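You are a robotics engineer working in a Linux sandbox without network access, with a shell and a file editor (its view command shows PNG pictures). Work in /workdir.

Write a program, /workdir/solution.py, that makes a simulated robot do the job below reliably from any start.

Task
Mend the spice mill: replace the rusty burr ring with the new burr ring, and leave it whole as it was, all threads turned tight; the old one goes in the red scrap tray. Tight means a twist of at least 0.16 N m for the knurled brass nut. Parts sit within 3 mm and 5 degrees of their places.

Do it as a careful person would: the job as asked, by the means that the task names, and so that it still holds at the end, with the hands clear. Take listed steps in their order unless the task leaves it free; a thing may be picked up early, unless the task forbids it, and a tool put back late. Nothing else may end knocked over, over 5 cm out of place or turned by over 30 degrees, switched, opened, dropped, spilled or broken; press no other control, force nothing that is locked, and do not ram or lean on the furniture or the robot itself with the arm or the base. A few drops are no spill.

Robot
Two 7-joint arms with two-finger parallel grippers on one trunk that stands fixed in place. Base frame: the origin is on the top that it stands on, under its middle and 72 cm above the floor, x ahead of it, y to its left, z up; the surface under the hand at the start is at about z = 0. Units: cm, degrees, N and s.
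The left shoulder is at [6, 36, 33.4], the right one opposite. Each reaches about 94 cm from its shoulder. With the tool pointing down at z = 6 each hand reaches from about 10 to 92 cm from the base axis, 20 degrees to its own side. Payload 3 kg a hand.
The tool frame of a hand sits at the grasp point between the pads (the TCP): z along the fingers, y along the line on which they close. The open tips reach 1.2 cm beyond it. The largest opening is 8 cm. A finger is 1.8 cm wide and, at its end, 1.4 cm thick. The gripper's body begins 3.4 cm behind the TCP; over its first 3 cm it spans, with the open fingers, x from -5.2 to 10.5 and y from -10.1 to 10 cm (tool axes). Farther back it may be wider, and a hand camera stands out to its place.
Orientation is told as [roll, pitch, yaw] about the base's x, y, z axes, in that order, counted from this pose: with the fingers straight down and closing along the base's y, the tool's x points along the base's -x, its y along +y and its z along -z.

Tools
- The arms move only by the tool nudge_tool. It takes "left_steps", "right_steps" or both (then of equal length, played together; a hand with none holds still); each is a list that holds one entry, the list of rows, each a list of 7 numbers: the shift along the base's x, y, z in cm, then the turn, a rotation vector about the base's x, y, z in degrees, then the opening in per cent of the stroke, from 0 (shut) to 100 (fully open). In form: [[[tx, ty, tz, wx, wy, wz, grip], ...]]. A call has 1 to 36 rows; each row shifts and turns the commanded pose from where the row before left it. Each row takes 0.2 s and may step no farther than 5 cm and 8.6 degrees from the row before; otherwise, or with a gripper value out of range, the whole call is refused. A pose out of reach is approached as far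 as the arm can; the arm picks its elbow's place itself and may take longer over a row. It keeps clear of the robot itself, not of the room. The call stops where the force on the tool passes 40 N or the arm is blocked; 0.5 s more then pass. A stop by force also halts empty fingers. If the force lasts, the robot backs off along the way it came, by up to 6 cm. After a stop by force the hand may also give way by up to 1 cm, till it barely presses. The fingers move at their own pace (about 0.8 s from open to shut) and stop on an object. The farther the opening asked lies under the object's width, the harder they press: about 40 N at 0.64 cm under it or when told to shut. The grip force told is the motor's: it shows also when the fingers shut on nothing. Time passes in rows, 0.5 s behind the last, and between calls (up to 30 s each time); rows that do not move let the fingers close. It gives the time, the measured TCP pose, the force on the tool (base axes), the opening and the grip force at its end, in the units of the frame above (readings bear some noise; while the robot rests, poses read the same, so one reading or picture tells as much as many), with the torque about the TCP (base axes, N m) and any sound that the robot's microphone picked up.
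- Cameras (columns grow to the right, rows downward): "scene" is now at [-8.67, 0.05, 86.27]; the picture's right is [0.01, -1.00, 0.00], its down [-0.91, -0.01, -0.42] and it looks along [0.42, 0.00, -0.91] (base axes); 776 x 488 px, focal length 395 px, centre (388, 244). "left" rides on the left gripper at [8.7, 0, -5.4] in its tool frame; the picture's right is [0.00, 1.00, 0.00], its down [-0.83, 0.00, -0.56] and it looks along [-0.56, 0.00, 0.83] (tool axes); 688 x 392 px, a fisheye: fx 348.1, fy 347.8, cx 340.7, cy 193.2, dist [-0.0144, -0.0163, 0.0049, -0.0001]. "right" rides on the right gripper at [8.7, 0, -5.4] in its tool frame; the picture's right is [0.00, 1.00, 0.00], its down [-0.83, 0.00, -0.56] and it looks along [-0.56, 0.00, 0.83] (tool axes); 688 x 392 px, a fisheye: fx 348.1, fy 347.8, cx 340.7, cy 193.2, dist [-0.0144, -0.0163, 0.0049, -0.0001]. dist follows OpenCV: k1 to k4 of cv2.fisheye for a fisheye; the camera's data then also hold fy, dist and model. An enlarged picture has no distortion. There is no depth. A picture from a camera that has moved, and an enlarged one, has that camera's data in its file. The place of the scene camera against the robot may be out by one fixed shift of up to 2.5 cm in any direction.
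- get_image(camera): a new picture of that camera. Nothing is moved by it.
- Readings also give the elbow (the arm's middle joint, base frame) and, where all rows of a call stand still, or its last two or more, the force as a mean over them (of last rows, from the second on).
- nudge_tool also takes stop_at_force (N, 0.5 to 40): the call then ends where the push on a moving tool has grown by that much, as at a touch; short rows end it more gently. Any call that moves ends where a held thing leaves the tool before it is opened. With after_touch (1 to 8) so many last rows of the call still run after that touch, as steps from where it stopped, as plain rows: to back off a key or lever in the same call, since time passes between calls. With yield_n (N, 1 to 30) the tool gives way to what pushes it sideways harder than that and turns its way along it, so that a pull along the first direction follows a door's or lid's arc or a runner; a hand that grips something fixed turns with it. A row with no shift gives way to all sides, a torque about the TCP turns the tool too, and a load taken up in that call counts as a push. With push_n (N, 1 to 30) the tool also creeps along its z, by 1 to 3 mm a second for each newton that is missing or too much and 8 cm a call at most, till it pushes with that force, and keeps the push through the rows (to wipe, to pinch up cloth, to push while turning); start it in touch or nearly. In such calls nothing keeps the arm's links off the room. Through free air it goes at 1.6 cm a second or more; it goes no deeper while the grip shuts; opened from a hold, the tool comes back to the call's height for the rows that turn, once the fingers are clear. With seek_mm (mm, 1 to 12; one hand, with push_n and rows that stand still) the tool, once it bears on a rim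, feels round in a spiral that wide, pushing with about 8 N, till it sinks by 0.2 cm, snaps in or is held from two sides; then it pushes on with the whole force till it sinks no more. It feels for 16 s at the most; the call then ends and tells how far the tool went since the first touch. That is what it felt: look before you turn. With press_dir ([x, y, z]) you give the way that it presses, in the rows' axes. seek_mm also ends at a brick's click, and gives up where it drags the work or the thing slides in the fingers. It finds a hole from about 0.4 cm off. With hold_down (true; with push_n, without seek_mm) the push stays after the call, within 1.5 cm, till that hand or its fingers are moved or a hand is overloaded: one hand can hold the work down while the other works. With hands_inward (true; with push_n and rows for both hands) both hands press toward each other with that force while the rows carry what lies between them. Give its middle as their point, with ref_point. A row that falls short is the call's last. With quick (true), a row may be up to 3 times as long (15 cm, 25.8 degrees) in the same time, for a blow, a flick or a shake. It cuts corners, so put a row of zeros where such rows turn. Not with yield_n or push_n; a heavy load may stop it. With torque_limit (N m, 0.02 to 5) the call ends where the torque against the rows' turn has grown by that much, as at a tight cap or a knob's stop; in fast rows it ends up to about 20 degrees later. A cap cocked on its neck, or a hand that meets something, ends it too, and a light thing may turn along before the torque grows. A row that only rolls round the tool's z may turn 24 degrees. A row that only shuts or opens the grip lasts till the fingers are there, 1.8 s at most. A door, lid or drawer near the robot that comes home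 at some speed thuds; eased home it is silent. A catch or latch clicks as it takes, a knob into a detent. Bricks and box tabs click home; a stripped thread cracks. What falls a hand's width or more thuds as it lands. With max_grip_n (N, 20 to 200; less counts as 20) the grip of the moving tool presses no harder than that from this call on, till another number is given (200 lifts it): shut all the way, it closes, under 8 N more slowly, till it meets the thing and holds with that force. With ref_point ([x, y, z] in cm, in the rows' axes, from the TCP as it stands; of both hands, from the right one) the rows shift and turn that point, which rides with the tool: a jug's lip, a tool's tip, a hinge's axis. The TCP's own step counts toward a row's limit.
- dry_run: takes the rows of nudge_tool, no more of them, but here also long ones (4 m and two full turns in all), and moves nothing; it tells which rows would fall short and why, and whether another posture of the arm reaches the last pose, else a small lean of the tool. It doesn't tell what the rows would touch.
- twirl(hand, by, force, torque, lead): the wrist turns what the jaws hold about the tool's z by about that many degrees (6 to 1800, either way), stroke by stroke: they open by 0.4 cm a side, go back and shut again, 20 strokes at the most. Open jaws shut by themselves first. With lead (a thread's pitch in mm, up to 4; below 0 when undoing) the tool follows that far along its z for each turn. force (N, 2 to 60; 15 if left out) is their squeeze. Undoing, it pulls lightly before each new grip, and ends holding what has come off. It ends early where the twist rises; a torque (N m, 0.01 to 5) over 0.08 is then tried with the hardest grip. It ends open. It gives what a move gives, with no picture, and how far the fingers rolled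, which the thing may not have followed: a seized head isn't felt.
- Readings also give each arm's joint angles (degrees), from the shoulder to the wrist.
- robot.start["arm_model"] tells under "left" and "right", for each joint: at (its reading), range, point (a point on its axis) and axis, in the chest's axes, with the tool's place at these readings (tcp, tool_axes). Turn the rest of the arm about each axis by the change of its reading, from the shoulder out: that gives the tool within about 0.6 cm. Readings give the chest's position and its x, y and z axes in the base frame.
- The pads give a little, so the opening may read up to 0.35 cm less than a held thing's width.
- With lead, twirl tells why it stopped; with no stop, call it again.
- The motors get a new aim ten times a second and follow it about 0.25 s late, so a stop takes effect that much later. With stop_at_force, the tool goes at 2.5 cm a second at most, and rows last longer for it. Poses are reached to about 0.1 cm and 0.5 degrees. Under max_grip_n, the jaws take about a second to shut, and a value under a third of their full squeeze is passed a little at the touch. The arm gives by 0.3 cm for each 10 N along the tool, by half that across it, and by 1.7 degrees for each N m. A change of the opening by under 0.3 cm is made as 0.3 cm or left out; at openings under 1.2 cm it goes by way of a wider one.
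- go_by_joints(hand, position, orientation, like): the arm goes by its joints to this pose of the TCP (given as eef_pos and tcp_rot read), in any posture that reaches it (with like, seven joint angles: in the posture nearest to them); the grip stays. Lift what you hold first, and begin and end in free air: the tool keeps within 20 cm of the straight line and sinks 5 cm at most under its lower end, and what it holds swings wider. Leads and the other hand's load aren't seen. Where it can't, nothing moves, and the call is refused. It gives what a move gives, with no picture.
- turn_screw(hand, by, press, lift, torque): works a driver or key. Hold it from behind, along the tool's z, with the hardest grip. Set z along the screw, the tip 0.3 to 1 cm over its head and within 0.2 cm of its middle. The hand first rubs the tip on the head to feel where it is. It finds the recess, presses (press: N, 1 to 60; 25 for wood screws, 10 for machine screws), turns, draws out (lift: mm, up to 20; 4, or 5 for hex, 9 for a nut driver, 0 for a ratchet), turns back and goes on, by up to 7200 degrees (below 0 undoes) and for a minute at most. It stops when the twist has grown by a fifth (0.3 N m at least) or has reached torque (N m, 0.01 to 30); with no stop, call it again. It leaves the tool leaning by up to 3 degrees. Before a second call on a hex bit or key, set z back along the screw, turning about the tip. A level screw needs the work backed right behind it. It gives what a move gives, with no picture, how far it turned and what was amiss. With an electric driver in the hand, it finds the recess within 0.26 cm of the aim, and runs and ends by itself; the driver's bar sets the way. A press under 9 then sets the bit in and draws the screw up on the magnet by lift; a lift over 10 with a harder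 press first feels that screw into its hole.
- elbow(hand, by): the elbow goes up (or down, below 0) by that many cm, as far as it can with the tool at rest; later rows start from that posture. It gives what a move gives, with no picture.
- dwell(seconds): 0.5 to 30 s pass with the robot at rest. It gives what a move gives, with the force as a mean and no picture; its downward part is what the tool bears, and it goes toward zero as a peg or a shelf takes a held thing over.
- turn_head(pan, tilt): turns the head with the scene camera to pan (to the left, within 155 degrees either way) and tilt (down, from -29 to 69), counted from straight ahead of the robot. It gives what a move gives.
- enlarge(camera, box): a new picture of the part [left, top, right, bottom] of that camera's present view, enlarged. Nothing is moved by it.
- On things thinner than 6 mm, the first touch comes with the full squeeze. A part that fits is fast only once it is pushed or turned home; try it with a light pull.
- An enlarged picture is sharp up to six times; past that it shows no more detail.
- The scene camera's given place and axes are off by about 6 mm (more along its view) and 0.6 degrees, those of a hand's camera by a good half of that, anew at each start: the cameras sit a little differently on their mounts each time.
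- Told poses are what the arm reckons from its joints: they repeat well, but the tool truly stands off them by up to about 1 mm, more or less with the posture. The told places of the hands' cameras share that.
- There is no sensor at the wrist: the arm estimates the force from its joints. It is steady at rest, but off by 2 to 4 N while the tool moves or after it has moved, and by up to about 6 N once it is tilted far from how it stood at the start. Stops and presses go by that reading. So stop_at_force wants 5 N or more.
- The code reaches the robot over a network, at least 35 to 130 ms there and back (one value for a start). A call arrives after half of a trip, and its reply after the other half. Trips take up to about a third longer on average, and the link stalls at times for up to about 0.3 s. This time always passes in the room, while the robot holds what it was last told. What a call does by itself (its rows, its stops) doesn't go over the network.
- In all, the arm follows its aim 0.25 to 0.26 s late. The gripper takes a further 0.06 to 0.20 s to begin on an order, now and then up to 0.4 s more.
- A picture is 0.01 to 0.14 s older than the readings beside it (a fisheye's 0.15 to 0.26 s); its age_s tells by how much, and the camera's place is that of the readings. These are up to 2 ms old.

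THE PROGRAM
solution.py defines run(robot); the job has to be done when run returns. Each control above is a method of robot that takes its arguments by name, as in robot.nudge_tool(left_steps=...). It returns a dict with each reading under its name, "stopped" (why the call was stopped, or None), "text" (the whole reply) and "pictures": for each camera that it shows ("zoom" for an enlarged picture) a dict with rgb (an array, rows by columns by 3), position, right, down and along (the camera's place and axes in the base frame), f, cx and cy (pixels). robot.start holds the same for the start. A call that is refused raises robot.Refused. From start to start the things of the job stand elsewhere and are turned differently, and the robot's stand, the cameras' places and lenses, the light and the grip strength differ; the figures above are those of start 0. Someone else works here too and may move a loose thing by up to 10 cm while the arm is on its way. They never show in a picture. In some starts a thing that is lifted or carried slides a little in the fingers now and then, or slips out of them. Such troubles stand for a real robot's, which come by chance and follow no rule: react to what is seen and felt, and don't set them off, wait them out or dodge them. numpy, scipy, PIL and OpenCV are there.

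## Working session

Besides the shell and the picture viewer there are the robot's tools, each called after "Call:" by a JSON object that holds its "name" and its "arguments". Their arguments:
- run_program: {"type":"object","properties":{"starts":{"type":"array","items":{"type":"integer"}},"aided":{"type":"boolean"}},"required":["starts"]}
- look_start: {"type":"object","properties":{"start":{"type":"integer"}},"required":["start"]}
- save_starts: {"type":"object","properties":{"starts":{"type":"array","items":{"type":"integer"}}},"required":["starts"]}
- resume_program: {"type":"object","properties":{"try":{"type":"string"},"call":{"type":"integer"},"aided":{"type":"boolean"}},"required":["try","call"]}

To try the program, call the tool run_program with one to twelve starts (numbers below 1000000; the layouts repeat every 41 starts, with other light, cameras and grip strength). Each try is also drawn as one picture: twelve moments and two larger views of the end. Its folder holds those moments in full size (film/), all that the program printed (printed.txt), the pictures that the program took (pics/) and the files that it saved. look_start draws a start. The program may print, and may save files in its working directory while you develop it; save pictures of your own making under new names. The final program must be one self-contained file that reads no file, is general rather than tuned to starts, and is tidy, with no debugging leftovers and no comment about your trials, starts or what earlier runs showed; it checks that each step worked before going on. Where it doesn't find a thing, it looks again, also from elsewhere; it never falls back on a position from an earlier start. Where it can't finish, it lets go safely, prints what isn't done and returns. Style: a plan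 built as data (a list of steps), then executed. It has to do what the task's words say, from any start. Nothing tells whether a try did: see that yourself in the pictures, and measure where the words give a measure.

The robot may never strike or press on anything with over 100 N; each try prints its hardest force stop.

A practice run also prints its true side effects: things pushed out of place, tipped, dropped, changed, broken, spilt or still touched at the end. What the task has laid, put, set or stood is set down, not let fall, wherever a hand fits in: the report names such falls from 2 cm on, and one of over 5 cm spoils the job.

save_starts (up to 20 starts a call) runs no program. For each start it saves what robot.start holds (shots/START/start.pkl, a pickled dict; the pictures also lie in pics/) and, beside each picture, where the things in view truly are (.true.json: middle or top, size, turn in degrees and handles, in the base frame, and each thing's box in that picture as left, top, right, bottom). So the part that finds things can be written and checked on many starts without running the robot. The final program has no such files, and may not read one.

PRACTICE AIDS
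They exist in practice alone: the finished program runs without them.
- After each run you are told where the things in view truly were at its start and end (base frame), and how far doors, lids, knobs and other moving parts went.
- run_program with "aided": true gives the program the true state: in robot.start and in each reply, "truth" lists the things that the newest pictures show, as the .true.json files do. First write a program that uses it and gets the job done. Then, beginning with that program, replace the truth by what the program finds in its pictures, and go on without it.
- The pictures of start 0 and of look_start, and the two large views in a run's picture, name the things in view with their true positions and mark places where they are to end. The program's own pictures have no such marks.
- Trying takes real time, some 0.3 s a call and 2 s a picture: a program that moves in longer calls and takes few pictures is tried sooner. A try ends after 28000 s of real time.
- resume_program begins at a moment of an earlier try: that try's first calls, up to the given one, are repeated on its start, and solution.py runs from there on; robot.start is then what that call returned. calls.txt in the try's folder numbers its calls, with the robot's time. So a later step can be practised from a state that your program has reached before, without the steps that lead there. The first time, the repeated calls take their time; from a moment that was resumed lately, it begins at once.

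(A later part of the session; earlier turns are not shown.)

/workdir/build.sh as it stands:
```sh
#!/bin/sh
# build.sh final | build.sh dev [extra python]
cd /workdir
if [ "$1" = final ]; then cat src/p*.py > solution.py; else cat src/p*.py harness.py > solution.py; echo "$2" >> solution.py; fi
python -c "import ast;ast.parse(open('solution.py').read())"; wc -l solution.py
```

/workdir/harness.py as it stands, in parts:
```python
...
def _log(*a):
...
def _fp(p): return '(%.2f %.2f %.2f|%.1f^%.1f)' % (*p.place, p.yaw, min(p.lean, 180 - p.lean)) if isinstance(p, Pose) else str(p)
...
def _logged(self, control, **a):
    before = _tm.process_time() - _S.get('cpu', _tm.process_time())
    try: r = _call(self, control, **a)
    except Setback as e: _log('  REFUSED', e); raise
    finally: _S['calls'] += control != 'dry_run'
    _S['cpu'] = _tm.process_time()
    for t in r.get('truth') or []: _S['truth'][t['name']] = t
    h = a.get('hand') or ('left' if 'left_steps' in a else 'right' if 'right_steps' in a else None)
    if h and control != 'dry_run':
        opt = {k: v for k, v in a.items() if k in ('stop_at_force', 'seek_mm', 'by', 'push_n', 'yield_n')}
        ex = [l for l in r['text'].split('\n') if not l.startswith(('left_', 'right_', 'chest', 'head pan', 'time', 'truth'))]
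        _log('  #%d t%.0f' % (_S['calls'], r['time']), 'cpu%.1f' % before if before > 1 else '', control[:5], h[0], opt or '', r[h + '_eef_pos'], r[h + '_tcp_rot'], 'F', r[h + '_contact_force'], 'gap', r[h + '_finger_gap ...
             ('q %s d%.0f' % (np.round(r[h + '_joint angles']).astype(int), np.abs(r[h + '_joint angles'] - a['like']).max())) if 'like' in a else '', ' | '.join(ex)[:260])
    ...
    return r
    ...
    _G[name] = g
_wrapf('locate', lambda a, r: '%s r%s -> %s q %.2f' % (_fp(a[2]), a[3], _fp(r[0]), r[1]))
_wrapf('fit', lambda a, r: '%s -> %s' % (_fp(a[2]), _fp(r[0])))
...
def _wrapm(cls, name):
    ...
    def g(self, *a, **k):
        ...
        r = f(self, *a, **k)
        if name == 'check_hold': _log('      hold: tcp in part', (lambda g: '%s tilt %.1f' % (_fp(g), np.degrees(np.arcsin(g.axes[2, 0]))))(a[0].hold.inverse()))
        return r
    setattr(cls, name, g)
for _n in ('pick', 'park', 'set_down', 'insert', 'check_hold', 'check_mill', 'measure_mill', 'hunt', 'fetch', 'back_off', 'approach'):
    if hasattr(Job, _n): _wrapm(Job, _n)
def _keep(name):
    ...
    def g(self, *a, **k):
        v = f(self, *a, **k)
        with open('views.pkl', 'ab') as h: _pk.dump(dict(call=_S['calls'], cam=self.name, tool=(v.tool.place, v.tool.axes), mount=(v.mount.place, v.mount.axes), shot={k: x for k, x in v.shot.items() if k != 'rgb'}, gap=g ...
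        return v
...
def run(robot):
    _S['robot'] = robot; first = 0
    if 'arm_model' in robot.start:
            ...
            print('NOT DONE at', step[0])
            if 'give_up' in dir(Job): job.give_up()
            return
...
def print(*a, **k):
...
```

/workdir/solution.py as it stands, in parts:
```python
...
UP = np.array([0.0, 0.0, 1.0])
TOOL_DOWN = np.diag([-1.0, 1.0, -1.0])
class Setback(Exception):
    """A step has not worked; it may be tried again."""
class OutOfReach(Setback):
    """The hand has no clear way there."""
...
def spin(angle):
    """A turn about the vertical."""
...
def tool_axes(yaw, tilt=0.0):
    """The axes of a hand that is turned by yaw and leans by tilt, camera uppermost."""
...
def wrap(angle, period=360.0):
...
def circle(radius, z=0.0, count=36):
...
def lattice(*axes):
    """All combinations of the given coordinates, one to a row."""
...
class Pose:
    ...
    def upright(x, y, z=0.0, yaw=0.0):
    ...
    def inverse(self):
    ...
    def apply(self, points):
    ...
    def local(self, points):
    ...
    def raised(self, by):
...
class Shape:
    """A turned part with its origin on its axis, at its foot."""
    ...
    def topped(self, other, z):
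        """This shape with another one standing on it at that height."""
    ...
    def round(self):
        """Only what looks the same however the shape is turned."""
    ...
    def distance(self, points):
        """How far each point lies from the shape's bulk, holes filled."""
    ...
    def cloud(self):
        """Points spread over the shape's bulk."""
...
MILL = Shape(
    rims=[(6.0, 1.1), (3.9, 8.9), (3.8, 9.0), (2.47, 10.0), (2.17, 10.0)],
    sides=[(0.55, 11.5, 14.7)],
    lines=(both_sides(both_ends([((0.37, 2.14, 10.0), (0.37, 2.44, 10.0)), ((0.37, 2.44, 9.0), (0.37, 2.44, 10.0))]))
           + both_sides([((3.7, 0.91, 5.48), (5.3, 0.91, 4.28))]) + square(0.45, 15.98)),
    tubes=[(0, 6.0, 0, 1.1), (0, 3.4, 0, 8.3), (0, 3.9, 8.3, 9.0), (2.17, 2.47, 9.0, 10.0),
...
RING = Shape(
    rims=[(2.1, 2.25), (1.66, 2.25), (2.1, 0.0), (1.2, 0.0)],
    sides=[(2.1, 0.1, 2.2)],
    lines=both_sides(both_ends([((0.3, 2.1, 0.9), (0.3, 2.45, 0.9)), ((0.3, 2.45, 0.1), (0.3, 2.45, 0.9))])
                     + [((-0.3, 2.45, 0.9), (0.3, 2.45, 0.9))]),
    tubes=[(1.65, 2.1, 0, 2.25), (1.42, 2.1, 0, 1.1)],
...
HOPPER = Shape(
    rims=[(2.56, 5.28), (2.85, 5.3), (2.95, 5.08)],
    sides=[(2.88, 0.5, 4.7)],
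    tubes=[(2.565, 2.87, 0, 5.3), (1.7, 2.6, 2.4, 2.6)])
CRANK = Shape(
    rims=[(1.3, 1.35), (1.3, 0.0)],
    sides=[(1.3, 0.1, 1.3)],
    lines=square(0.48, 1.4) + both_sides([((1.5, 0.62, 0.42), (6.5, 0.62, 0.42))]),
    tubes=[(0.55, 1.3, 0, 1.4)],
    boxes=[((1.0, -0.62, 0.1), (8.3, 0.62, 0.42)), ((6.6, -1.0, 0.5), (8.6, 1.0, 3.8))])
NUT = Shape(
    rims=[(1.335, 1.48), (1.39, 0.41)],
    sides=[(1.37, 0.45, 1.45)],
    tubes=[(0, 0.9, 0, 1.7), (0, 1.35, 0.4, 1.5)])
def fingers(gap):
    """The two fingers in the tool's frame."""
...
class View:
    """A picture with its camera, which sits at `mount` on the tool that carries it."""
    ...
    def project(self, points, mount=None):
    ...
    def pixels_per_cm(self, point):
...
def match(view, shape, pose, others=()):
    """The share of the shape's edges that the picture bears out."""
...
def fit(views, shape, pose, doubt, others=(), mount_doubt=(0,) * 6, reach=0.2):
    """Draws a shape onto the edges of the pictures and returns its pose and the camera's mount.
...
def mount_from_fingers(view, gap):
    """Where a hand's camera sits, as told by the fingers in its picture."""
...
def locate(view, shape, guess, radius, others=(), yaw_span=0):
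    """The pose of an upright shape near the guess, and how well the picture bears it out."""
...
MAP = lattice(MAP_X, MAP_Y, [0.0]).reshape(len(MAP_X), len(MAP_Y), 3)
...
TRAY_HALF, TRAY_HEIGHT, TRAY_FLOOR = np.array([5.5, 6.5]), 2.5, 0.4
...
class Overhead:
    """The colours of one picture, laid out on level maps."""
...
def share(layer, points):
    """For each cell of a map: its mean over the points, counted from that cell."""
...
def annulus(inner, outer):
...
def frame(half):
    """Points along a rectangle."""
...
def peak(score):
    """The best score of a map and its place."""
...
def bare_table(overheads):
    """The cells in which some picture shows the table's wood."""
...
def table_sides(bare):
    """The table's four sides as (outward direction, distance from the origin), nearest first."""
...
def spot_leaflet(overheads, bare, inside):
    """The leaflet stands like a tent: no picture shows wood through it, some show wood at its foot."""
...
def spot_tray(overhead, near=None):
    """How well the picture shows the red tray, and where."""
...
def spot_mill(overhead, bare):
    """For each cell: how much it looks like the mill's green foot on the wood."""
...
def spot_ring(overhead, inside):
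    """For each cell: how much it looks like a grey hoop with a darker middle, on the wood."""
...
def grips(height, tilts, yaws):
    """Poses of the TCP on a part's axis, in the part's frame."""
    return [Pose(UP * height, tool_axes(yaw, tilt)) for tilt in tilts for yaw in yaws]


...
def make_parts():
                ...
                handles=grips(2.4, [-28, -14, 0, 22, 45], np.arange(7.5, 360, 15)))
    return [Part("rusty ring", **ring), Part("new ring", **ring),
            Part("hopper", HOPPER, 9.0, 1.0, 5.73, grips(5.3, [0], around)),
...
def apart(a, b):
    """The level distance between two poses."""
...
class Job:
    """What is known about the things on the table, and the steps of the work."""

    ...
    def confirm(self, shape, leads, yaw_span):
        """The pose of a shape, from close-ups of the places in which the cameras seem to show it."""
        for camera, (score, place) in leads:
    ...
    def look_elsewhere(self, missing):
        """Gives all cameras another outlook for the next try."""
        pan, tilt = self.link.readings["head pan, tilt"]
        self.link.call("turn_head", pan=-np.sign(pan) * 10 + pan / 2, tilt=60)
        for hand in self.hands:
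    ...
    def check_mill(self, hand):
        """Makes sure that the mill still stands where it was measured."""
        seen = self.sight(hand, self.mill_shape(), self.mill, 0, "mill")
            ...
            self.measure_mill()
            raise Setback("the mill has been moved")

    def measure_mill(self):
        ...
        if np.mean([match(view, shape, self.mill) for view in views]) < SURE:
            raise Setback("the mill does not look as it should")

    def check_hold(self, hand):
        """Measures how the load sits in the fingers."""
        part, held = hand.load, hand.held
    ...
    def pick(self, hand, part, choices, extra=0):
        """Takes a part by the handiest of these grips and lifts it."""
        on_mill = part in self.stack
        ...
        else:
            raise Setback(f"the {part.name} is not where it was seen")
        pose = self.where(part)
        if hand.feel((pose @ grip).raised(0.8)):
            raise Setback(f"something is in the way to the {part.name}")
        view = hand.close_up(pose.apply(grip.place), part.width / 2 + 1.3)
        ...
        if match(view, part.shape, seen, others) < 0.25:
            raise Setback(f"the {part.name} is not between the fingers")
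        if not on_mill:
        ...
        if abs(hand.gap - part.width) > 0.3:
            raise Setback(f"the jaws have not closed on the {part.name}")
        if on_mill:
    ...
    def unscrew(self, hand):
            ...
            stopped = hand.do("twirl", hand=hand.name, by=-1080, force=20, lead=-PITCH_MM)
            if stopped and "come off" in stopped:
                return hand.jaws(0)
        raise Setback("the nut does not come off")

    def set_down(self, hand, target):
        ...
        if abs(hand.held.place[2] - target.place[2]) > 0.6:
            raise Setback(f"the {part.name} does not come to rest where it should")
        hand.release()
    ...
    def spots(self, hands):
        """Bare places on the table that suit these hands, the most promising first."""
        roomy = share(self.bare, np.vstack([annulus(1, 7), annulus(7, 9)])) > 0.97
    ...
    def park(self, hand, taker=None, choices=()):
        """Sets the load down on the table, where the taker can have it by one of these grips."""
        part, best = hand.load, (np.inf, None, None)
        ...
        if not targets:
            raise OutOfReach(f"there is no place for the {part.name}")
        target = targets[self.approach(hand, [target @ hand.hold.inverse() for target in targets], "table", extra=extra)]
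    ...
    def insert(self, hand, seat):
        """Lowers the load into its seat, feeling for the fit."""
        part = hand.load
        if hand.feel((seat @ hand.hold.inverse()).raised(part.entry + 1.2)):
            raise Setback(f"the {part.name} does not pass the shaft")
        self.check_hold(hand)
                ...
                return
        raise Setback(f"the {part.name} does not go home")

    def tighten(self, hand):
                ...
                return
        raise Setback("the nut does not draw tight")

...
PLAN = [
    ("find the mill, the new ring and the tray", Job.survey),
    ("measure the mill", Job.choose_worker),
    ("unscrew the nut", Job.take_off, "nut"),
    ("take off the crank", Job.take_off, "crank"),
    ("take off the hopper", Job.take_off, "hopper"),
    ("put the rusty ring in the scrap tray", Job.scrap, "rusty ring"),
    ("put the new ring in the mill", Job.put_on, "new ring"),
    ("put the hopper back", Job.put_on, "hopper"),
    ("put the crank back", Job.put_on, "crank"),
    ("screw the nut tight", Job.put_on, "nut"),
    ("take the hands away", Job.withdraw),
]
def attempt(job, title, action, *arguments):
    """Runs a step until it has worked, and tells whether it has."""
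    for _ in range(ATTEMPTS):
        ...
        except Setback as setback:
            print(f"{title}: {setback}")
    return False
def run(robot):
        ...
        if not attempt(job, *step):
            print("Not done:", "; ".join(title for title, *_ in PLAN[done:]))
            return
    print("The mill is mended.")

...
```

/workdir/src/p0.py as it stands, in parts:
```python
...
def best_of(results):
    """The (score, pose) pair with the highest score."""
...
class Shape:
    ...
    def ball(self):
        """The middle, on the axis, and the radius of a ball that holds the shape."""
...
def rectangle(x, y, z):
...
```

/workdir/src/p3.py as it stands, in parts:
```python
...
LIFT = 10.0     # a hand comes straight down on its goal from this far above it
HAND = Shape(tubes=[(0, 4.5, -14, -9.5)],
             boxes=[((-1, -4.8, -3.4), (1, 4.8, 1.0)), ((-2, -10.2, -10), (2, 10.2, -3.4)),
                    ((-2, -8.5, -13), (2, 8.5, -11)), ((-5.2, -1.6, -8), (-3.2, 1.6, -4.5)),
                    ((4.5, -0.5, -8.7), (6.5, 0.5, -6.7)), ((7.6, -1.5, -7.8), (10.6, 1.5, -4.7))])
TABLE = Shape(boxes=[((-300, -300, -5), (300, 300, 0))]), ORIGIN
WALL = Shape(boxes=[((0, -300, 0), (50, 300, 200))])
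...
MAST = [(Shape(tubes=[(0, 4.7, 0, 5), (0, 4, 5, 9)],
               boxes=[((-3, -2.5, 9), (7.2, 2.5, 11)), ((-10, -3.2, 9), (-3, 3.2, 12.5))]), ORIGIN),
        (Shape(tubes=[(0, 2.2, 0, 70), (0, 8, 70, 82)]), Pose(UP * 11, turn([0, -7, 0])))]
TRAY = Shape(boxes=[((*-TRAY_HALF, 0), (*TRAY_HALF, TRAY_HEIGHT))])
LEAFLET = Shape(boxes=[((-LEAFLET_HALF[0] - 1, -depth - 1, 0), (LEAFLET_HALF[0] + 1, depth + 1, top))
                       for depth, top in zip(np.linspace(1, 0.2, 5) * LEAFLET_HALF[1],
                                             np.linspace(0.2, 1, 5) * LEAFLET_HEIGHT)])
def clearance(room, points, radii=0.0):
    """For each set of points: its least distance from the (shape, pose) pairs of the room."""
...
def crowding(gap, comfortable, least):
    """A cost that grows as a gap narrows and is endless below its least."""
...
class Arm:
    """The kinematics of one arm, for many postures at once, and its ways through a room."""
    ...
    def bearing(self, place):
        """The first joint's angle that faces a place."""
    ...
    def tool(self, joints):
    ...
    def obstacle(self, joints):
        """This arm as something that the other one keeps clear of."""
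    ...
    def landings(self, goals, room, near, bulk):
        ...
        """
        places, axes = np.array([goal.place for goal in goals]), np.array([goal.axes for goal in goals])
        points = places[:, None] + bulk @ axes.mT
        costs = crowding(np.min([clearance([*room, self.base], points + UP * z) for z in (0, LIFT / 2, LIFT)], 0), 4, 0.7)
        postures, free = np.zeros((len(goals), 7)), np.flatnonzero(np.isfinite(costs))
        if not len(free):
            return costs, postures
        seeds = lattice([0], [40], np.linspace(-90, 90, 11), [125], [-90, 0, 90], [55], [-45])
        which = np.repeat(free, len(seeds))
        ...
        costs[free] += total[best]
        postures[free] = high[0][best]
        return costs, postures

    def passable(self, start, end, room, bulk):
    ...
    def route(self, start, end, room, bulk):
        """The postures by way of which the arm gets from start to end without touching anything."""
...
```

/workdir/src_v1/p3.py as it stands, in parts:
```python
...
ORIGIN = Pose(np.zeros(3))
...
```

```bash
cd /workdir && python - <<'EOF'
def sub(f,a,b):
    s=open(f).read(); assert s.count(a)==1,(f,a,s.count(a)); open(f,'w').write(s.replace(a,b))
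p3='src/p3.py'
sub(p3,'''        places, axes = np.array([goal.place for goal in goals]), np.array([goal.axes for goal in goals])
''','''        rows = np.array([np.r_[goal.place, goal.axes.ravel()] for goal in goals])
        _, distinct, back = np.unique(rows.round(3), axis=0, return_index=True, return_inverse=True)
        places, axes = rows[distinct, :3], rows[distinct, 3:].reshape(-1, 3, 3)
''')
sub(p3,'''np.zeros((len(goals), 7)), np.flatnonzero(np.isfinite(costs))
        if not len(free):
            return costs, postures
''','''np.zeros((len(places), 7)), np.flatnonzero(np.isfinite(costs))
        if not len(free):
            return costs[back], postures[back]
''')
sub(p3,'''        postures[free] = high[0][best]
        return costs, postures
''','''        postures[free] = high[0][best]
        return costs[back], postures[back]
''')
sub(p3,'''TRAY = Shape(boxes=''','''TRAY = Shape(lines=rectangle(*TRAY_HALF, TRAY_HEIGHT), boxes=''')
EOF
cat > src/p4.py <<'EOF'

# ---------------------------------------------------------- cameras and hands

STROKE = 8.0    # the jaws' widest opening
PLAY = 1.9      # by this much they open wider than a part
TOUCH = 7.0     # the push at which a feeling move ends


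class Link:
    """The robot and its latest readings."""

    def __init__(self, robot):
        self.robot, self.readings = robot, dict(robot.start)

    def call(self, control, **arguments):
        arguments = {key: np.asarray(value).tolist() for key, value in arguments.items()}
        try:
            reply = getattr(self.robot, control)(**arguments)
        except self.robot.Refused as refusal:
            raise OutOfReach(f"{control} was refused: {refusal}") from refusal
        self.readings.update(reply)
        return reply


class Camera:
    """The scene camera, and what the hands' cameras share with it."""

    pose, mount = ORIGIN, None

    def __init__(self, link, name):
        self.link, self.name = link, name
        self.latest = View(link.readings["pictures"][name], self.pose)

    def blinds(self):
        return []

    def picture(self):
        self.link.call("dwell", seconds=0.5)
        shot = self.link.call("get_image", camera=self.name)["pictures"][self.name]
        self.latest = View(shot, self.pose, self.mount, self.blinds())
        return self.latest

    def close_up(self, point, radius):
        """An enlarged picture of what lies within that radius of a point."""
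        whole = View(self.latest.shot, self.pose, self.mount)
        half = np.clip(radius * whole.pixels_per_cm(point), 45, whole.size.min() / 2 - 1)
        middle = np.clip(whole.project(point), half, whole.size - half)
        self.link.call("dwell", seconds=0.5)
        reply = self.link.call("enlarge", camera=self.name, box=np.r_[middle - half, middle + half].astype(int))
        return View(reply["pictures"]["zoom"], self.pose, self.mount, self.blinds())


class Hand(Camera):
    """A gripper with its arm, its camera and the part that it holds."""

    def __init__(self, link, name):
        super().__init__(link, name)
        self.arm, self.mount, self.opening = Arm(link.readings, name), self.latest.mount, self.gap
        self.home = np.array([self.arm.bearing(self.pose.place), -20, 0, 75, 0, 147, 0])
        self.load = self.hold = None    # the part held, and its pose in the tool's frame
        self.grip = None                # how it was taken, as long as it still sits so
        self.hover = None               # the height from which the hand has come down

    def reading(self, name):
        return np.array(self.link.readings[f"{self.name}_{name}"], float)

    @property
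    def pose(self):
        return Pose(self.reading("eef_pos"),
                    Rotation.from_euler("xyz", self.reading("tcp_rot"), degrees=True).as_matrix() @ TOOL_DOWN)

    @property
    def joints(self):
        return self.reading("joint angles")

    @property
    def gap(self):
        return float(self.reading("finger_gap"))

    @property
    def at_home(self):
        return np.abs(self.joints - self.home).max() < 8

    @property
    def held(self):
        """The pose of the load."""
        return self.pose @ self.hold

    def blinds(self):
        return [(fingers(self.gap), self.pose)] + ([(self.load.shape, self.held)] if self.load else [])

    def bulk(self):
        """Points on the hand and its load, in the tool's frame."""
        return np.vstack([HAND.cloud(), self.hold.apply(self.load.shape.cloud())]) if self.load else HAND.cloud()

    def check_load(self):
        if self.load and self.gap < self.load.width - 0.6:
            part, self.load = self.load, None
            part.go_astray(self.held)
            raise Setback(f"the {part.name} has slipped out of the fingers")

    def do(self, control, **arguments):
        """Runs a control and returns why it stopped, if it did."""
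        self.check_load()
        stopped = self.link.call(control, **arguments)["stopped"]
        self.check_load()
        return stopped or ""

    def rows(self, step, count, **options):
        rows = [[*step, 100 * self.opening / STROKE]] * count
        return self.do("nudge_tool", **{f"{self.name}_steps": [rows]}, **options)

    def jaws(self, opening):
        self.opening = min(opening, STROKE)
        self.rows(np.zeros(6), 1)

    def release(self):
        self.check_load()
        part, self.load = self.load, None
        self.jaws(part.width + PLAY)

    def move(self, goal, pace=2.0, **options):
        """Takes the TCP straight to the goal, by `pace` cm a row, and returns why it stopped, if it did."""
        here = self.pose
        step = np.r_[goal.place - here.place, Rotation.from_matrix(goal.axes @ here.axes.T).as_rotvec(degrees=True)]
        count = min(36, 1 + int(max(np.linalg.norm(step[:3]) / pace, np.linalg.norm(step[3:]) / 4)))
        return self.rows(step / count, count, **options)

    def feel(self, goal, pace=0.5):
        """Moves towards the goal and tells whether something was in the way."""
        return bool(self.move(goal, pace, stop_at_force=TOUCH))

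    def rise(self):
        """Goes straight back up to the height from which the hand came down."""
        if self.hover is not None:
            missing = self.hover - self.pose.place[2]
            if missing > 0.5 and self.move(self.pose.raised(missing), 1.5):
                raise Setback("the hand is held back on its way up")

    def swing(self, posture, goal=None):
        """Goes straight to a posture by the joints; `goal` is the TCP's exact pose there."""
        self.hover = None
        legs = 1 + int(np.abs(posture - self.joints)[:6].max() / 70)
        for left, joints in zip(range(legs, 0, -1), np.linspace(self.joints, posture, legs + 1)[1:]):
            pose = goal if goal and left == 1 else self.arm.tool(joints)
            stopped = self.do("go_by_joints", hand=self.name, position=pose.place, like=joints,
                              orientation=Rotation.from_matrix(pose.axes @ TOOL_DOWN).as_euler("xyz", degrees=True))
            if stopped:
                raise OutOfReach(f"the {self.name} arm was {stopped}")
EOF
cat > src/p5.py <<'EOF'

# ------------------------------------------------------------------ the parts

def grips(height, tilts, yaws):
    """Poses of the TCP on a part's axis, in the part's frame."""
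    return [Pose(UP * height, tool_axes(yaw, tilt)) for tilt in tilts for yaw in yaws]


@dataclass(eq=False)
class Part:
    name: str
    shape: Shape
    level: float            # the height of its foot in the mill
    entry: float            # how far above that level its close fit begins
    width: float            # between the jaws
    grips: list             # those that suit the work on the mill
    handles: list           # more grips, good for carrying only
    period: int = 0         # the turn after which it looks the same; 0 if it is round
    thread: float = 0.0     # how far above its level it sinks no more without being turned
    pose: Pose = None       # where it stands; in the mill's frame while it is on the mill
    on_mill: bool = False
    fitted: bool = False    # it is home in the mill, and tight if it has a thread
    astray: bool = False
    trail: list = field(default_factory=list)   # where it went missing, then the false leads

    def seats(self):
        """The poses, in the mill's frame, in which it belongs there."""
        return [Pose(UP * self.level, spin(yaw)) for yaw in range(0, 360, self.period or 360)]

    def go_astray(self, pose):
        self.astray = True
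        self.trail.append(pose)


def make_parts():
    around = np.arange(0, 360, 30)
    # The shaft stands too tall for a hand that comes from above, so a ring is taken at a slant,
    # with one of its lugs in the camera's sight.
    ring = dict(shape=RING, level=9.0, entry=1.0, width=4.12, period=180,
                grips=grips(2.5, [45], lattice([90, 270], np.arange(-37.5, 38, 15)).sum(1)),
                handles=grips(2.4, [-28, -14, 0, 22, 45], lattice([90, 270], np.arange(-52.5, 53, 15)).sum(1)))
    parts = [Part("new ring", **ring), Part("rusty ring", **ring),
             Part("hopper", HOPPER, 9.0, 1.0, 5.73, grips(5.3, [0], around), grips(5.0, [-20, 0, 30], around)),
             Part("crank", CRANK, 14.8, 1.4, 2.52, grips(1.4, [0], range(-24, 25, 12)),
                  grips(1.5, [-20, 0, 20], range(-24, 25, 12)), period=360),
             Part("nut", NUT, 16.2, 1.2, 2.62, grips(1.4, [0], around), grips(1.5, [-20, 0, 20], around), thread=0.55)]
    for part in parts[1:]:
        part.pose, part.on_mill, part.fitted = part.seats()[0], True, True
    return {part.name: part for part in parts}


# -------------------------------------------------------------------- the job

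SURE = 0.42         # the share of its edges at which a thing counts as seen where it is expected
CERTAIN = 0.5       # and the same for a thing that turns up elsewhere
AWKWARD = 3.5       # the cost of a posture above which a part is better handed on
PITCH_MM = 1.0      # of the nut's thread
THREAD_TURNS = 5    # the nut takes more than these to come down on the crank
TIGHT = 0.26        # N m; well above the 0.16 asked for, well below what strips the thread
ATTEMPTS = 8


class Job:
    """What is known about the things on the table, and the steps of the work."""

    def __init__(self, robot):
        self.link = Link(robot)
        self.scene = Camera(self.link, "scene")
        self.hands = [Hand(self.link, name) for name in ("left", "right")]
        self.parts = make_parts()
        self.mill = self.tray = self.leaflet = None
        self.bare, self.walls = np.zeros(MAP.shape[:2], bool), []
        self.worker = None      # the hand that has measured the mill where it now stands
        self.barred = []        # (hand, posture) pairs that could not be reached
        self.outlook = 0        # how often the cameras have been given other places

    # ---- what stands where

    def mill_shape(self):
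        shape = MILL
        for part in self.parts.values():
            if part.on_mill and part.shape is not RING:
                shape = shape.topped(part.shape, part.pose.place[2])
        return shape

    def where(self, part):
        return self.mill @ part.pose if part.on_mill else part.pose

    def holder(self, part):
        return next((hand for hand in self.hands if hand.load is part), None)

    def other(self, hand):
        return next(other for other in self.hands if other is not hand)

    def in_tray(self, pose):
        return bool(self.tray) and (np.abs(self.tray.local(pose.place)[:2]) < TRAY_HALF - 1.5).all()

    def standing(self, pose):
        """The pose of a part that stands there, on the table or in the tray."""
        return Pose.upright(*pose.place[:2], TRAY_FLOOR * self.in_tray(pose), pose.yaw)

    def things(self, *left_out):
        """The (shape, pose) pairs of all that stands on the table, but for those named."""
        things = {name: (part.shape, part.pose) for name, part in self.parts.items()
                  if not (part.on_mill or part.astray or self.holder(part))}
        things.update(mill=(self.mill_shape(), self.mill), tray=(TRAY, self.tray), leaflet=(LEAFLET, self.leaflet))
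        return [thing for name, thing in things.items() if thing[1] and name not in left_out]

    def fixtures(self, hand):
        return [*MAST, *self.walls, *self.other(hand).arm.obstacle(self.other(hand).home)]

    # ---- ways

    def landings(self, hand, goals, site):
        """The costs and postures of coming down on the goals; the hand may come close to the thing named as site."""
        costs, postures = hand.arm.landings(goals, self.fixtures(hand) + self.things(site),
                                            [TABLE, *self.things()], hand.bulk())
        for barred_hand, posture in self.barred:
            costs[np.abs(postures - posture).max(1) < 12] += 20 * (barred_hand is hand)
        return costs, postures

    def grip_costs(self, hand, poses, choices, site):
        """For each pose of a part (rows) and each grip (columns): the cost of having the hand there."""
        goals = [pose @ grip for pose in poses for grip in choices]
        return self.landings(hand, goals, site)[0].reshape(len(poses), -1)

    def pick_costs(self, hand, part, choices):
        return self.grip_costs(hand, [self.where(part)], choices, "mill" if part.on_mill else part.name)[0]

    def seat_costs(self, hand, part):
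        return self.grip_costs(hand, [self.mill @ seat for seat in part.seats()], part.grips, "mill").min(0)

    def tray_places(self):
        return [self.tray @ Pose(UP * TRAY_FLOOR, spin(yaw)) for yaw in range(0, 360, 15)]

    def tray_costs(self, hand, choices):
        return self.grip_costs(hand, self.tray_places(), choices, "tray").min(0)

    def travel(self, hand, posture, goal=None):
        hand.rise()
        *stops, last = hand.arm.route(hand.joints, posture, [TABLE, *self.fixtures(hand), *self.things()], hand.bulk())
        for stop in stops:
            hand.swing(stop)
        hand.swing(last, goal)

    def go_home(self, hand):
        if not hand.at_home:
            self.travel(hand, hand.home)

    def approach(self, hand, goals, site, onward=0):
        """Takes the hand above the handiest of the goals and returns that one's index; `onward` adds to their costs."""
        self.go_home(self.other(hand))
        for _ in range(3):
            costs, postures = self.landings(hand, goals, site)
            costs = costs + onward + np.abs(postures - hand.joints).max(1) / 200
            best = int(np.argmin(costs))
            if np.isinf(costs[best]):
                break
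            try:
                self.travel(hand, postures[best], goals[best].raised(LIFT))
            except OutOfReach as trouble:
                print(f"Trying another posture: {trouble}")
                self.barred.append((hand, postures[best]))
            else:
                hand.hover = hand.pose.place[2]
                return best
        raise OutOfReach(f"the {hand.name} hand cannot get at the {site}")

    # ---- looking

    def cameras_aloft(self):
        """All cameras, with the hands' ones high above the table."""
        for hand in self.hands:
            self.go_home(hand)
        return [*self.hands, self.scene]

    def look_elsewhere(self, missing):
        """Gives all cameras another outlook for the next try."""
        self.outlook += 1
        away = (-1) ** (self.outlook + 1)
        self.link.call("turn_head", pan=8 * away * self.outlook, tilt=62)
        self.scene.picture()
        for hand in self.hands:
            hand.home = hand.home + away * np.array([-25, 8, 0, 0, 0, -8, 0])
        raise Setback(f"the {missing} is not in sight")

    def outlooks(self, place):
        """Sets of pictures, each with the place that it is aimed at, that show ever more round a place."""
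        yield [(hand.picture(), place) for hand in self.hands if not hand.at_home]
        for aims in ([place], place + circle(22, count=6)):
            yield [(camera.close_up(aim + UP * 4, 18), aim) for camera in self.cameras_aloft() for aim in aims]

    def hunt(self, name, last, look, enough=CERTAIN):
        """Looks round the last pose of a thing till `look`, given a picture and its aim, is sure enough."""
        for outlook in self.outlooks(last.place * [1, 1, 0]):
            quality, pose = best_of(look(view, aim) for view, aim in outlook)
            if quality > enough:
                return pose
        return self.look_elsewhere(name)

    def confirm(self, shape, leads, yaw_span):
        """The pose of a shape, from close-ups of the places in which the cameras seem to show it."""
        for camera, (score, place) in leads:
            if score > 0.2:
                quality, pose = locate(camera.close_up(place + shape.ball()[0], 12), shape, Pose(place), 3.5, yaw_span)
                if quality > SURE:
                    return self.standing(pose)
        return None

    def recover(self, part):
        """Finds a part that has dropped or been moved: on the table, or caught on the mill's shaft."""
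        last, others = part.trail[0], self.things("tray")
        taken = [pose for _, pose in self.things("tray")] + part.trail[1:]
        perch = Pose.upright(*self.mill.place[:2], part.level + part.entry / 2, last.yaw)

        def look(view, aim):
            found = [locate(view, part.shape, Pose(aim, spin(last.yaw)), 15, part.period / 2, others, taken)]
            if apart(last, self.mill) < 4 and last.place[2] > part.level - 1:
                found.append(locate(view, part.shape, perch, 0.8, part.period / 2, [(MILL, self.mill)], rise=1.0))
            return best_of(found)

        pose = self.hunt(part.name, last, look)
        part.astray, part.on_mill = False, pose.place[2] > 5
        part.pose = self.mill.inverse() @ pose if part.on_mill else self.standing(pose)

    def sight(self, hand, part):
        """Measures a part that stands under the hand, off the mill."""
        believed, (middle, radius) = part.pose, part.shape.ball()
        quality, seen = locate(hand.close_up(believed.apply(middle), radius + 2.5), part.shape, believed, 3,
                               part.period / 2, self.things(part.name, "tray"))
        if quality < SURE:
            part.go_astray(believed)
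            raise Setback(f"the {part.name} is not where it was")
        turned = wrap(seen.yaw - believed.yaw, part.period or 360)
        part.pose, part.trail = self.standing(Pose(seen.place, spin(believed.yaw + turned))), []

    def sight_mill(self, hand, yaw_span=0):
        """The pose of the mill under the hand; if it is gone from there, it is looked for and the step begun anew."""
        shape = self.mill_shape()
        quality, seen = locate(hand.close_up(self.mill.apply(UP * 8), 10), shape, self.mill, 3, yaw_span)
        if quality < SURE:
            self.worker = None
            self.mill = self.standing(self.hunt(
                "mill", self.mill, lambda view, aim: locate(view, shape, Pose(aim, self.mill.axes), 13), SURE))
            raise Setback("the mill is not where it was")
        return self.standing(seen)

    def check_mill(self, hand):
        """Makes sure that the mill still stands where it was measured."""
        seen = self.sight_mill(hand)
        if apart(seen, self.mill) > 0.35:
            self.mill, self.worker = seen, None
            raise Setback("the mill has been moved")

    def check_tray(self, hand):
        """Measures the tray under the hand."""
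        def look(view, _):
            score, pose = spot_tray(Overhead(view))
            return score, fit([view], TRAY, pose, (0.7, 0.7, 0, 0, 0, 5), reach=1.0)[0]

        believed = self.tray
        self.tray = self.hunt("tray", believed, look, 0.25)
        if apart(self.tray, believed) > 3 or hand.hover is None:
            raise Setback("the tray is not where it was")

    def check_hold(self, hand):
        """Measures how the load sits in the fingers."""
        part = hand.load
        view, yaw = hand.close_up(hand.pose.place, part.width / 2 + 1.3), 8 * bool(part.period)
        hand.check_load()
        level, _ = fit([view], part.shape, hand.held, (0.3, 0.3, 0.15, 0, 0, yaw), reach=0.35)
        leaning, _ = fit([view], part.shape, level, (0.2, 0.2, 0.15, 5, 5, yaw), reach=0.2)
        seen = leaning if (level.inverse() @ leaning).lean > 2.5 else level
        clear = match(view, part.shape, seen) > 0.3
        if clear:
            hand.hold = hand.pose.inverse() @ seen
        if hand.grip:
            slide = hand.hold @ hand.grip
            if not clear or np.linalg.norm(slide.place) > 0.6 or slide.lean > 12:
                hand.grip = None
                raise Setback(f"the {part.name} has slid in the fingers")

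    def gauge(self, hand):
        """Fits the mill and the hand camera's mount to pictures from all round."""
        shape = self.mill_shape()
        self.approach(hand, [self.mill @ grip for grip in grips(15, [0], range(0, 360, 30))], "mill")
        self.mill = self.sight_mill(hand, 180 if self.parts["crank"].fitted else 60)
        place, posture, room = hand.pose.place, hand.joints, self.fixtures(hand) + self.things("mill")

        def rolled(roll):
            joints = np.r_[posture[:6], roll]
            return joints, Pose(place, tool_axes(hand.arm.tool(joints).yaw))

        def limit(way):
            roll = posture[6]
            while -170 < roll + way < 80 and clearance(room, rolled(roll + way)[1].apply(hand.bulk())) > 2.5:
                roll += way
            return roll

        views = []
        for roll in np.linspace(*sorted(map(limit, (-10, 10)), key=lambda roll: abs(roll - posture[6])), 4):
            hand.swing(*rolled(roll))
            views.append(hand.close_up(self.mill.apply(UP * 11), 8))
        sightings = [locate(view, shape, self.mill, 1.2)[1] or self.mill for view in views]
        self.mill = self.standing(Pose(np.mean([pose.place for pose in sightings], 0), self.mill.axes))
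        for reach in (0.4, 0.1):
            self.mill, mount = fit(views, shape, self.mill, (1, 1, 0, 0, 0, 3), (), (0.2,) * 3 + (0.4,) * 3, reach)
        if min(match(view, shape, self.mill) for view in views) < SURE:
            raise Setback("the mill does not look as it should")
        hand.mount = mount

    # ---- handling

    def pick(self, hand, part, choices, onward=0):
        """Takes a part by the handiest of these grips and lifts it."""
        hand.jaws(part.width + PLAY)
        for _ in range(3):
            believed = self.where(part)
            grip = choices[self.approach(hand, [believed @ grip for grip in choices],
                                         "mill" if part.on_mill else part.name, onward)]
            if part.on_mill:
                self.check_mill(hand)
            else:
                self.sight(hand, part)
            pose = self.where(part)
            if apart(pose, believed) < 1 and abs(wrap(pose.yaw - believed.yaw)) < 6:
                break
        else:
            raise Setback(f"the {part.name} does not keep its place")
        if hand.feel((pose @ grip).raised(0.8)):
            raise Setback(f"something is in the way to the {part.name}")
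        view, others = hand.close_up(pose.apply(grip.place), part.width / 2 + 1.3), [(MILL, self.mill)]
        seen, _ = fit([view], part.shape, pose, (0.3, 0.3, 0.1, 0, 0, 3 * bool(part.period)), others, reach=0.3)
        if match(view, part.shape, seen, others) < 0.25:
            if not part.fitted:
                part.on_mill = False
                part.go_astray(pose)
            raise Setback(f"the {part.name} is not between the fingers")
        if not part.fitted:
            pose = Pose.upright(*seen.place[:2], pose.place[2], seen.yaw)
        hand.feel(pose @ grip, 0.25)
        hand.jaws(0)
        if abs(hand.gap - part.width) > 0.3:
            raise Setback(f"the jaws have not closed on the {part.name}")
        if part.thread and part.on_mill:
            self.unscrew(hand)
        part.on_mill, part.fitted, part.trail = False, False, []
        hand.load, hand.grip, hand.hold = part, grip, grip.inverse()
        hand.rise()
        self.check_hold(hand)

    def unscrew(self, hand):
        for _ in range(5):
            if "come off" in hand.do("twirl", hand=hand.name, by=-1080, force=20, lead=-PITCH_MM):
                return hand.jaws(0)
        raise Setback("the nut does not come off")

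    def set_down(self, hand, target):
        """Lowers the load on to the target, lets go, rises and sees that it stands there."""
        part, goal, leeway = hand.load, target @ hand.hold.inverse(), 0.7 if hand.grip else 1.5
        if hand.feel(goal.raised(leeway + 0.3)):
            raise Setback(f"something is in the way of the {part.name}")
        hand.feel(goal.raised(-leeway / 2), 0.2)
        if hand.held.place[2] - target.place[2] > leeway:
            raise Setback(f"the {part.name} does not come to rest where it should")
        hand.release()
        part.pose = target
        hand.rise()
        self.sight(hand, part)

    def spots(self, hands):
        """Bare places on the table that suit these hands, the most promising first."""
        roomy = share(self.bare, annulus(1, 7)) > 0.95
        places = MAP[::6, ::6][roomy[::6, ::6]]
        costs = np.linalg.norm(places - self.mill.place, axis=1) / 20
        for hand in hands:
            reach = np.linalg.norm(places - hand.arm.base[1].place, axis=1)
            costs += (np.maximum(np.abs(reach - 52) - 12, 0) / 6) ** 2
        for shape, pose in [*self.things(), *MAST, *self.walls, *(hand.arm.base for hand in self.hands)]:
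            costs += crowding(shape.distance(pose.local(places + UP)), 20 if shape is RING else 15, 6)
        while np.isfinite(costs).any():
            place = places[np.argmin(costs)]
            costs[np.linalg.norm(places - place, axis=1) < 7] = np.inf
            yield place

    def park(self, hand, taker=None, choices=(), onward=0):
        """Sets the load down on the table, where the taker can have it by one of these grips."""
        part, best = hand.load, (np.inf, None, None)
        for tried, place in zip(range(40), self.spots({hand, taker or hand})):
            targets, further = [Pose(place, spin(yaw)) for yaw in range(0, 360, 30)], 0
            costs = self.grip_costs(hand, targets, [hand.hold.inverse()], "table")[:, 0]
            if taker and costs.min() < best[0]:
                further = (self.grip_costs(taker, targets, choices, "table") + onward - np.min(onward)).min(1)
            best = min(best, ((costs + further).min(), targets, further), key=lambda option: option[0])
            if best[0] < 0.8 + 0.25 * tried:
                break
        _, targets, further = best
        if not targets:
            raise OutOfReach(f"there is no place for the {part.name}")
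        self.bare = self.bare & (np.linalg.norm(MAP - targets[0].place, axis=-1) > 1.5)
        target = targets[self.approach(hand, [target @ hand.hold.inverse() for target in targets], "table", further)]
        self.check_hold(hand)
        self.set_down(hand, target)

    def bring(self, hand, part, choices, onward):
        """Gets a part into this hand by one of these grips; where it stands badly, by way of a better place."""
        holder = self.holder(part)
        if holder is hand and any(grip is hand.grip for grip in choices):
            return
        if np.isinf(onward).all():
            raise OutOfReach(f"the {hand.name} hand cannot take the {part.name} where it belongs")
        if not (holder or part.on_mill):
            direct = (self.pick_costs(hand, part, choices) + onward - onward.min()).min()
            if direct > AWKWARD:
                costs = {helper: self.pick_costs(helper, part, part.handles).min() for helper in self.hands}
                if direct > min(costs.values()) + AWKWARD / 2:
                    holder = min(costs, key=costs.get)
                    self.pick(holder, part, part.handles)
        if holder:
            self.park(holder, hand, choices, onward)
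        self.pick(hand, part, choices, onward)

    def insert(self, hand, seat):
        """Lowers the load into its seat, feeling for the fit."""
        part = hand.load
        if hand.feel((seat @ hand.hold.inverse()).raised(part.entry + 1.2)):
            raise Setback(f"the {part.name} does not pass the shaft")
        self.check_hold(hand)
        rest = seat.place[2] + part.thread
        for twist in (0, 2.5, -2.5, 5, -5) if part.period else (0, 0):
            goal = seat @ Pose(np.zeros(3), spin(twist)) @ hand.hold.inverse()
            hand.feel(goal.raised(part.entry + 0.3))
            hand.feel(goal.raised(-0.4), 0.2)
            if hand.held.place[2] - rest < 0.2:
                return
            if "sank" in hand.rows(np.zeros(6), 3, push_n=8, seek_mm=3, press_dir=-UP) and hand.held.place[2] - rest < 0.35:
                return
        raise Setback(f"the {part.name} does not go home")

    def tighten(self, hand):
        """Turns the nut, which sits on the start of its thread, down till it is tight."""
        hand.feel(Pose(np.r_[self.mill.place[:2], hand.pose.place[2]], tool_axes(hand.pose.yaw)))
        turns = 0
        while turns < 2 * THREAD_TURNS:
            stopped = hand.do("twirl", hand=hand.name, by=1080, force=20, lead=PITCH_MM, torque=TIGHT)
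            turns += max(abs(self.link.readings["fingers rolled"]) / 360, 0.3)
            if "torque asked for" in stopped:
                if turns < THREAD_TURNS:
                    raise Setback("the nut binds before it is down")
                return
        raise Setback("the nut does not draw tight")

    # ---- the steps

    def raise_hands(self):
        """Takes the hands up, and finds where their cameras sit."""
        for hand in self.hands:
            hand.jaws(STROKE)
            hand.swing(hand.home)
            hand.mount = mount_from_fingers(hand.picture())

    def survey(self):
        sights = [(camera, Overhead(camera.picture())) for camera in self.cameras_aloft()]
        overheads, ring = [overhead for _, overhead in sights], self.parts["new ring"]
        self.bare = self.bare | bare_table(overheads)
        if not self.bare.any():
            self.look_elsewhere("table")
        sides = table_sides(self.bare)
        self.walls = [(WALL, Pose(way * (reach + 8 * (abs(way @ sides[0][0]) < 0.5)),
                                  spin(np.degrees(np.arctan2(way[1], way[0]))))) for way, reach in sides[1:]]
        inside = np.all([MAP @ way < reach + 1 for way, reach in sides], 0)
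        self.leaflet = self.leaflet or spot_leaflet(overheads, self.bare, inside)
        score, tray = best_of(map(spot_tray, overheads))
        self.tray = self.tray or (tray if score > 0.3 else None)
        self.mill = self.mill or self.confirm(
            self.mill_shape(), [(camera, peak(spot_mill(overhead, self.bare))) for camera, overhead in sights], 180)
        ring.pose = ring.pose or self.confirm(
            RING, [(camera, peak(spot_ring(overhead, inside))) for camera, overhead in sights], 90)
        found = {"mill": self.mill, ring.name: ring.pose, "tray": self.tray, "leaflet": self.leaflet or self.outlook > 1}
        for name in found:
            if not found[name]:
                self.look_elsewhere(name)

    def mill_hand(self):
        """The hand that works on the mill; it is chosen, and the mill measured, if that is still to do."""
        def efforts():
            return {hand: sum(min(self.seat_costs(hand, part).min(), 50) for part in list(self.parts.values())[1:])
                    for hand in self.hands}

        costs = None if self.worker else efforts()
        while not self.worker:
            hand = min(costs, key=costs.get)
            self.gauge(hand)
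            costs = efforts()
            if costs[hand] < min(costs.values()) + AWKWARD:
                self.worker = hand
        return self.worker

    def take_off(self, name):
        part = self.parts[name]
        if part.on_mill:
            self.pick(self.mill_hand(), part, part.grips)
        if self.holder(part):
            self.park(self.holder(part))

    def scrap(self, name):
        part = self.parts[name]
        if part.on_mill:
            self.pick(self.mill_hand(), part, part.grips)
        hand = self.holder(part)
        if not hand and self.in_tray(part.pose):
            return
        if not hand or self.tray_costs(hand, [hand.hold.inverse()])[0] > AWKWARD:
            costs = {hand: self.tray_costs(hand, part.handles) for hand in self.hands}
            hand = min(costs, key=lambda hand: costs[hand].min())
            self.bring(hand, part, part.handles, costs[hand])
        places = self.tray_places()
        place = places[self.approach(hand, [place @ hand.hold.inverse() for place in places], "tray")]
        self.check_hold(hand)
        self.check_tray(hand)
        self.set_down(hand, Pose(self.tray.place + UP * TRAY_FLOOR, place.axes))
        if not self.in_tray(part.pose):
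            raise Setback(f"the {name} is not in the tray")

    def put_on(self, name):
        part, hand = self.parts[name], self.mill_hand()
        if not part.fitted:
            self.bring(hand, part, part.grips, self.seat_costs(hand, part))
            seats = part.seats()
            seat = seats[self.approach(hand, [self.mill @ seat @ hand.hold.inverse() for seat in seats], "mill")]
            self.check_hold(hand)
            self.check_mill(hand)
            self.insert(hand, self.mill @ seat)
            hand.release()
            part.pose, part.on_mill = seat.raised(part.thread), True
            if part.thread:
                self.tighten(hand)
                hand.jaws(part.width + PLAY)
            part.pose, part.fitted = seat, True
            hand.rise()
            self.check_seat(hand, part)

    def check_seat(self, hand, part):
        """Makes sure that a part which the hand has left sits in the mill."""
        pose, (middle, radius) = self.where(part), part.shape.ball()
        view = hand.close_up(pose.apply(middle), radius + 1.5)
        quality, seen = locate(view, part.shape, pose, 0.5, others=[(MILL, self.mill)], rise=0.5)
        if quality < SURE or abs(seen.place[2] - pose.place[2]) > 0.6:
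            part.on_mill = part.fitted = False
            part.go_astray(pose)
            raise Setback(f"the {part.name} does not sit in the mill")

    def withdraw(self):
        self.cameras_aloft()

    # ---- trouble

    def settle(self):
        """Clears up after a setback: empty hands open, all hands rise, and lost parts are looked for."""
        for hand in self.hands:
            if hand.hover is not None:
                if not hand.load:
                    hand.jaws(max(hand.opening, hand.gap + PLAY / 2, 4.5))
                hand.rise()
        for part in self.parts.values():
            if part.astray:
                self.recover(part)

    def let_go(self):
        """Sets down whatever the hands hold."""
        for hand in self.hands:
            if hand.load:
                self.park(hand)


PLAN = [
    ("raise the hands", Job.raise_hands),
    ("find the mill, the new ring and the tray", Job.survey),
    ("measure the mill", Job.mill_hand),
    ("unscrew the nut", Job.take_off, "nut"),
    ("take off the crank", Job.take_off, "crank"),
    ("take off the hopper", Job.take_off, "hopper"),
    ("put the rusty ring in the scrap tray", Job.scrap, "rusty ring"),
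    ("put the new ring in the mill", Job.put_on, "new ring"),
    ("put the hopper back", Job.put_on, "hopper"),
    ("put the crank back", Job.put_on, "crank"),
    ("screw the nut on tight", Job.put_on, "nut"),
    ("take the hands away", Job.withdraw),
]
RETREAT = [
    ("set down what is held", Job.let_go),
    ("take the hands away", Job.withdraw),
]


def attempt(job, title, action, *arguments):
    """Runs a step until it has worked, and tells whether it has."""
    for _ in range(ATTEMPTS):
        try:
            job.settle()
            action(job, *arguments)
            return True
        except Setback as setback:
            print(f"{title}: {setback}")
    return False


def give_up(job, steps):
    """Stops looking for lost parts, retreats and tells what is left undone."""
    for part in job.parts.values():
        if part.astray:
            part.astray, part.pose = False, None
    for step in RETREAT:
        attempt(job, *step)
    print("Not done:", "; ".join(title for title, *_ in steps))


def run(robot):
    job = Job(robot)
    for done, step in enumerate(PLAN):
        if not attempt(job, *step):
            give_up(job, PLAN[done:])
            return
    print("The mill is mended.")
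EOF
python - <<'EOF'
s=open('/workdir/harness.py').read()
s=s.replace("(_fp(a[2]), a[3], _fp(r[0]), r[1]))","(_fp(a[2]), a[3], _fp(r[1]), r[0]))")
s=s.replace("('pick', 'park', 'set_down', 'insert', 'check_hold', 'check_mill', 'measure_mill', 'hunt', 'fetch', 'back_off', 'approach')","('pick', 'park', 'set_down', 'insert', 'check_hold', 'gauge', 'hunt', 'bring', 'recover', 'check_seat', 'check_tray', 'tighten')")
s=s.replace("if 'give_up' in dir(Job): job.give_up()","give_up(job, PLAN[done:])")
s=s.replace("if not l.startswith(('left_',","if 'joints allow' not in l and not l.startswith(('left_',")
s=s.replace("if name == 'check_hold': _log(","if name == 'check_hold' and a[0].load: _log(")
s=s.replace("gap=getattr(self, 'gap', 0), truth","gap=getattr(self, 'gap', 0), load=(self.load.name, self.held.place, self.held.axes) if getattr(self, 'load', None) else None, truth")
open('/workdir/harness.py','w').write(s)
EOF
./build.sh dev "STOP=2"; python -c "
exec(open('dev.py').read())
for n,s in (('ring',RING),('hop',HOPPER),('crank',CRANK),('nut',NUT),('mill',MILL)): print(n,s.ball())"; grep -h -o "'fingers rolled[^,]*" -r runs/*/printed.txt | head -2; grep -n "rolled" runs/0*/solution.py | head -5
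```

```text
1631 solution.py
ring (array([0.   , 0.   , 1.125]), np.float64(2.672662530137316))
hop (array([0.  , 0.  , 2.65]), np.float64(3.906328199217265))
crank (array([0. , 0. , 1.9]), np.float64(8.863972021616494))
nut (array([0.  , 0.  , 0.85]), np.float64(1.49833240637717))
mill (array([0.  , 0.  , 8.65]), np.float64(10.527226605331531))
'fingers rolled: -720.0'
'fingers rolled: -720.0'
```

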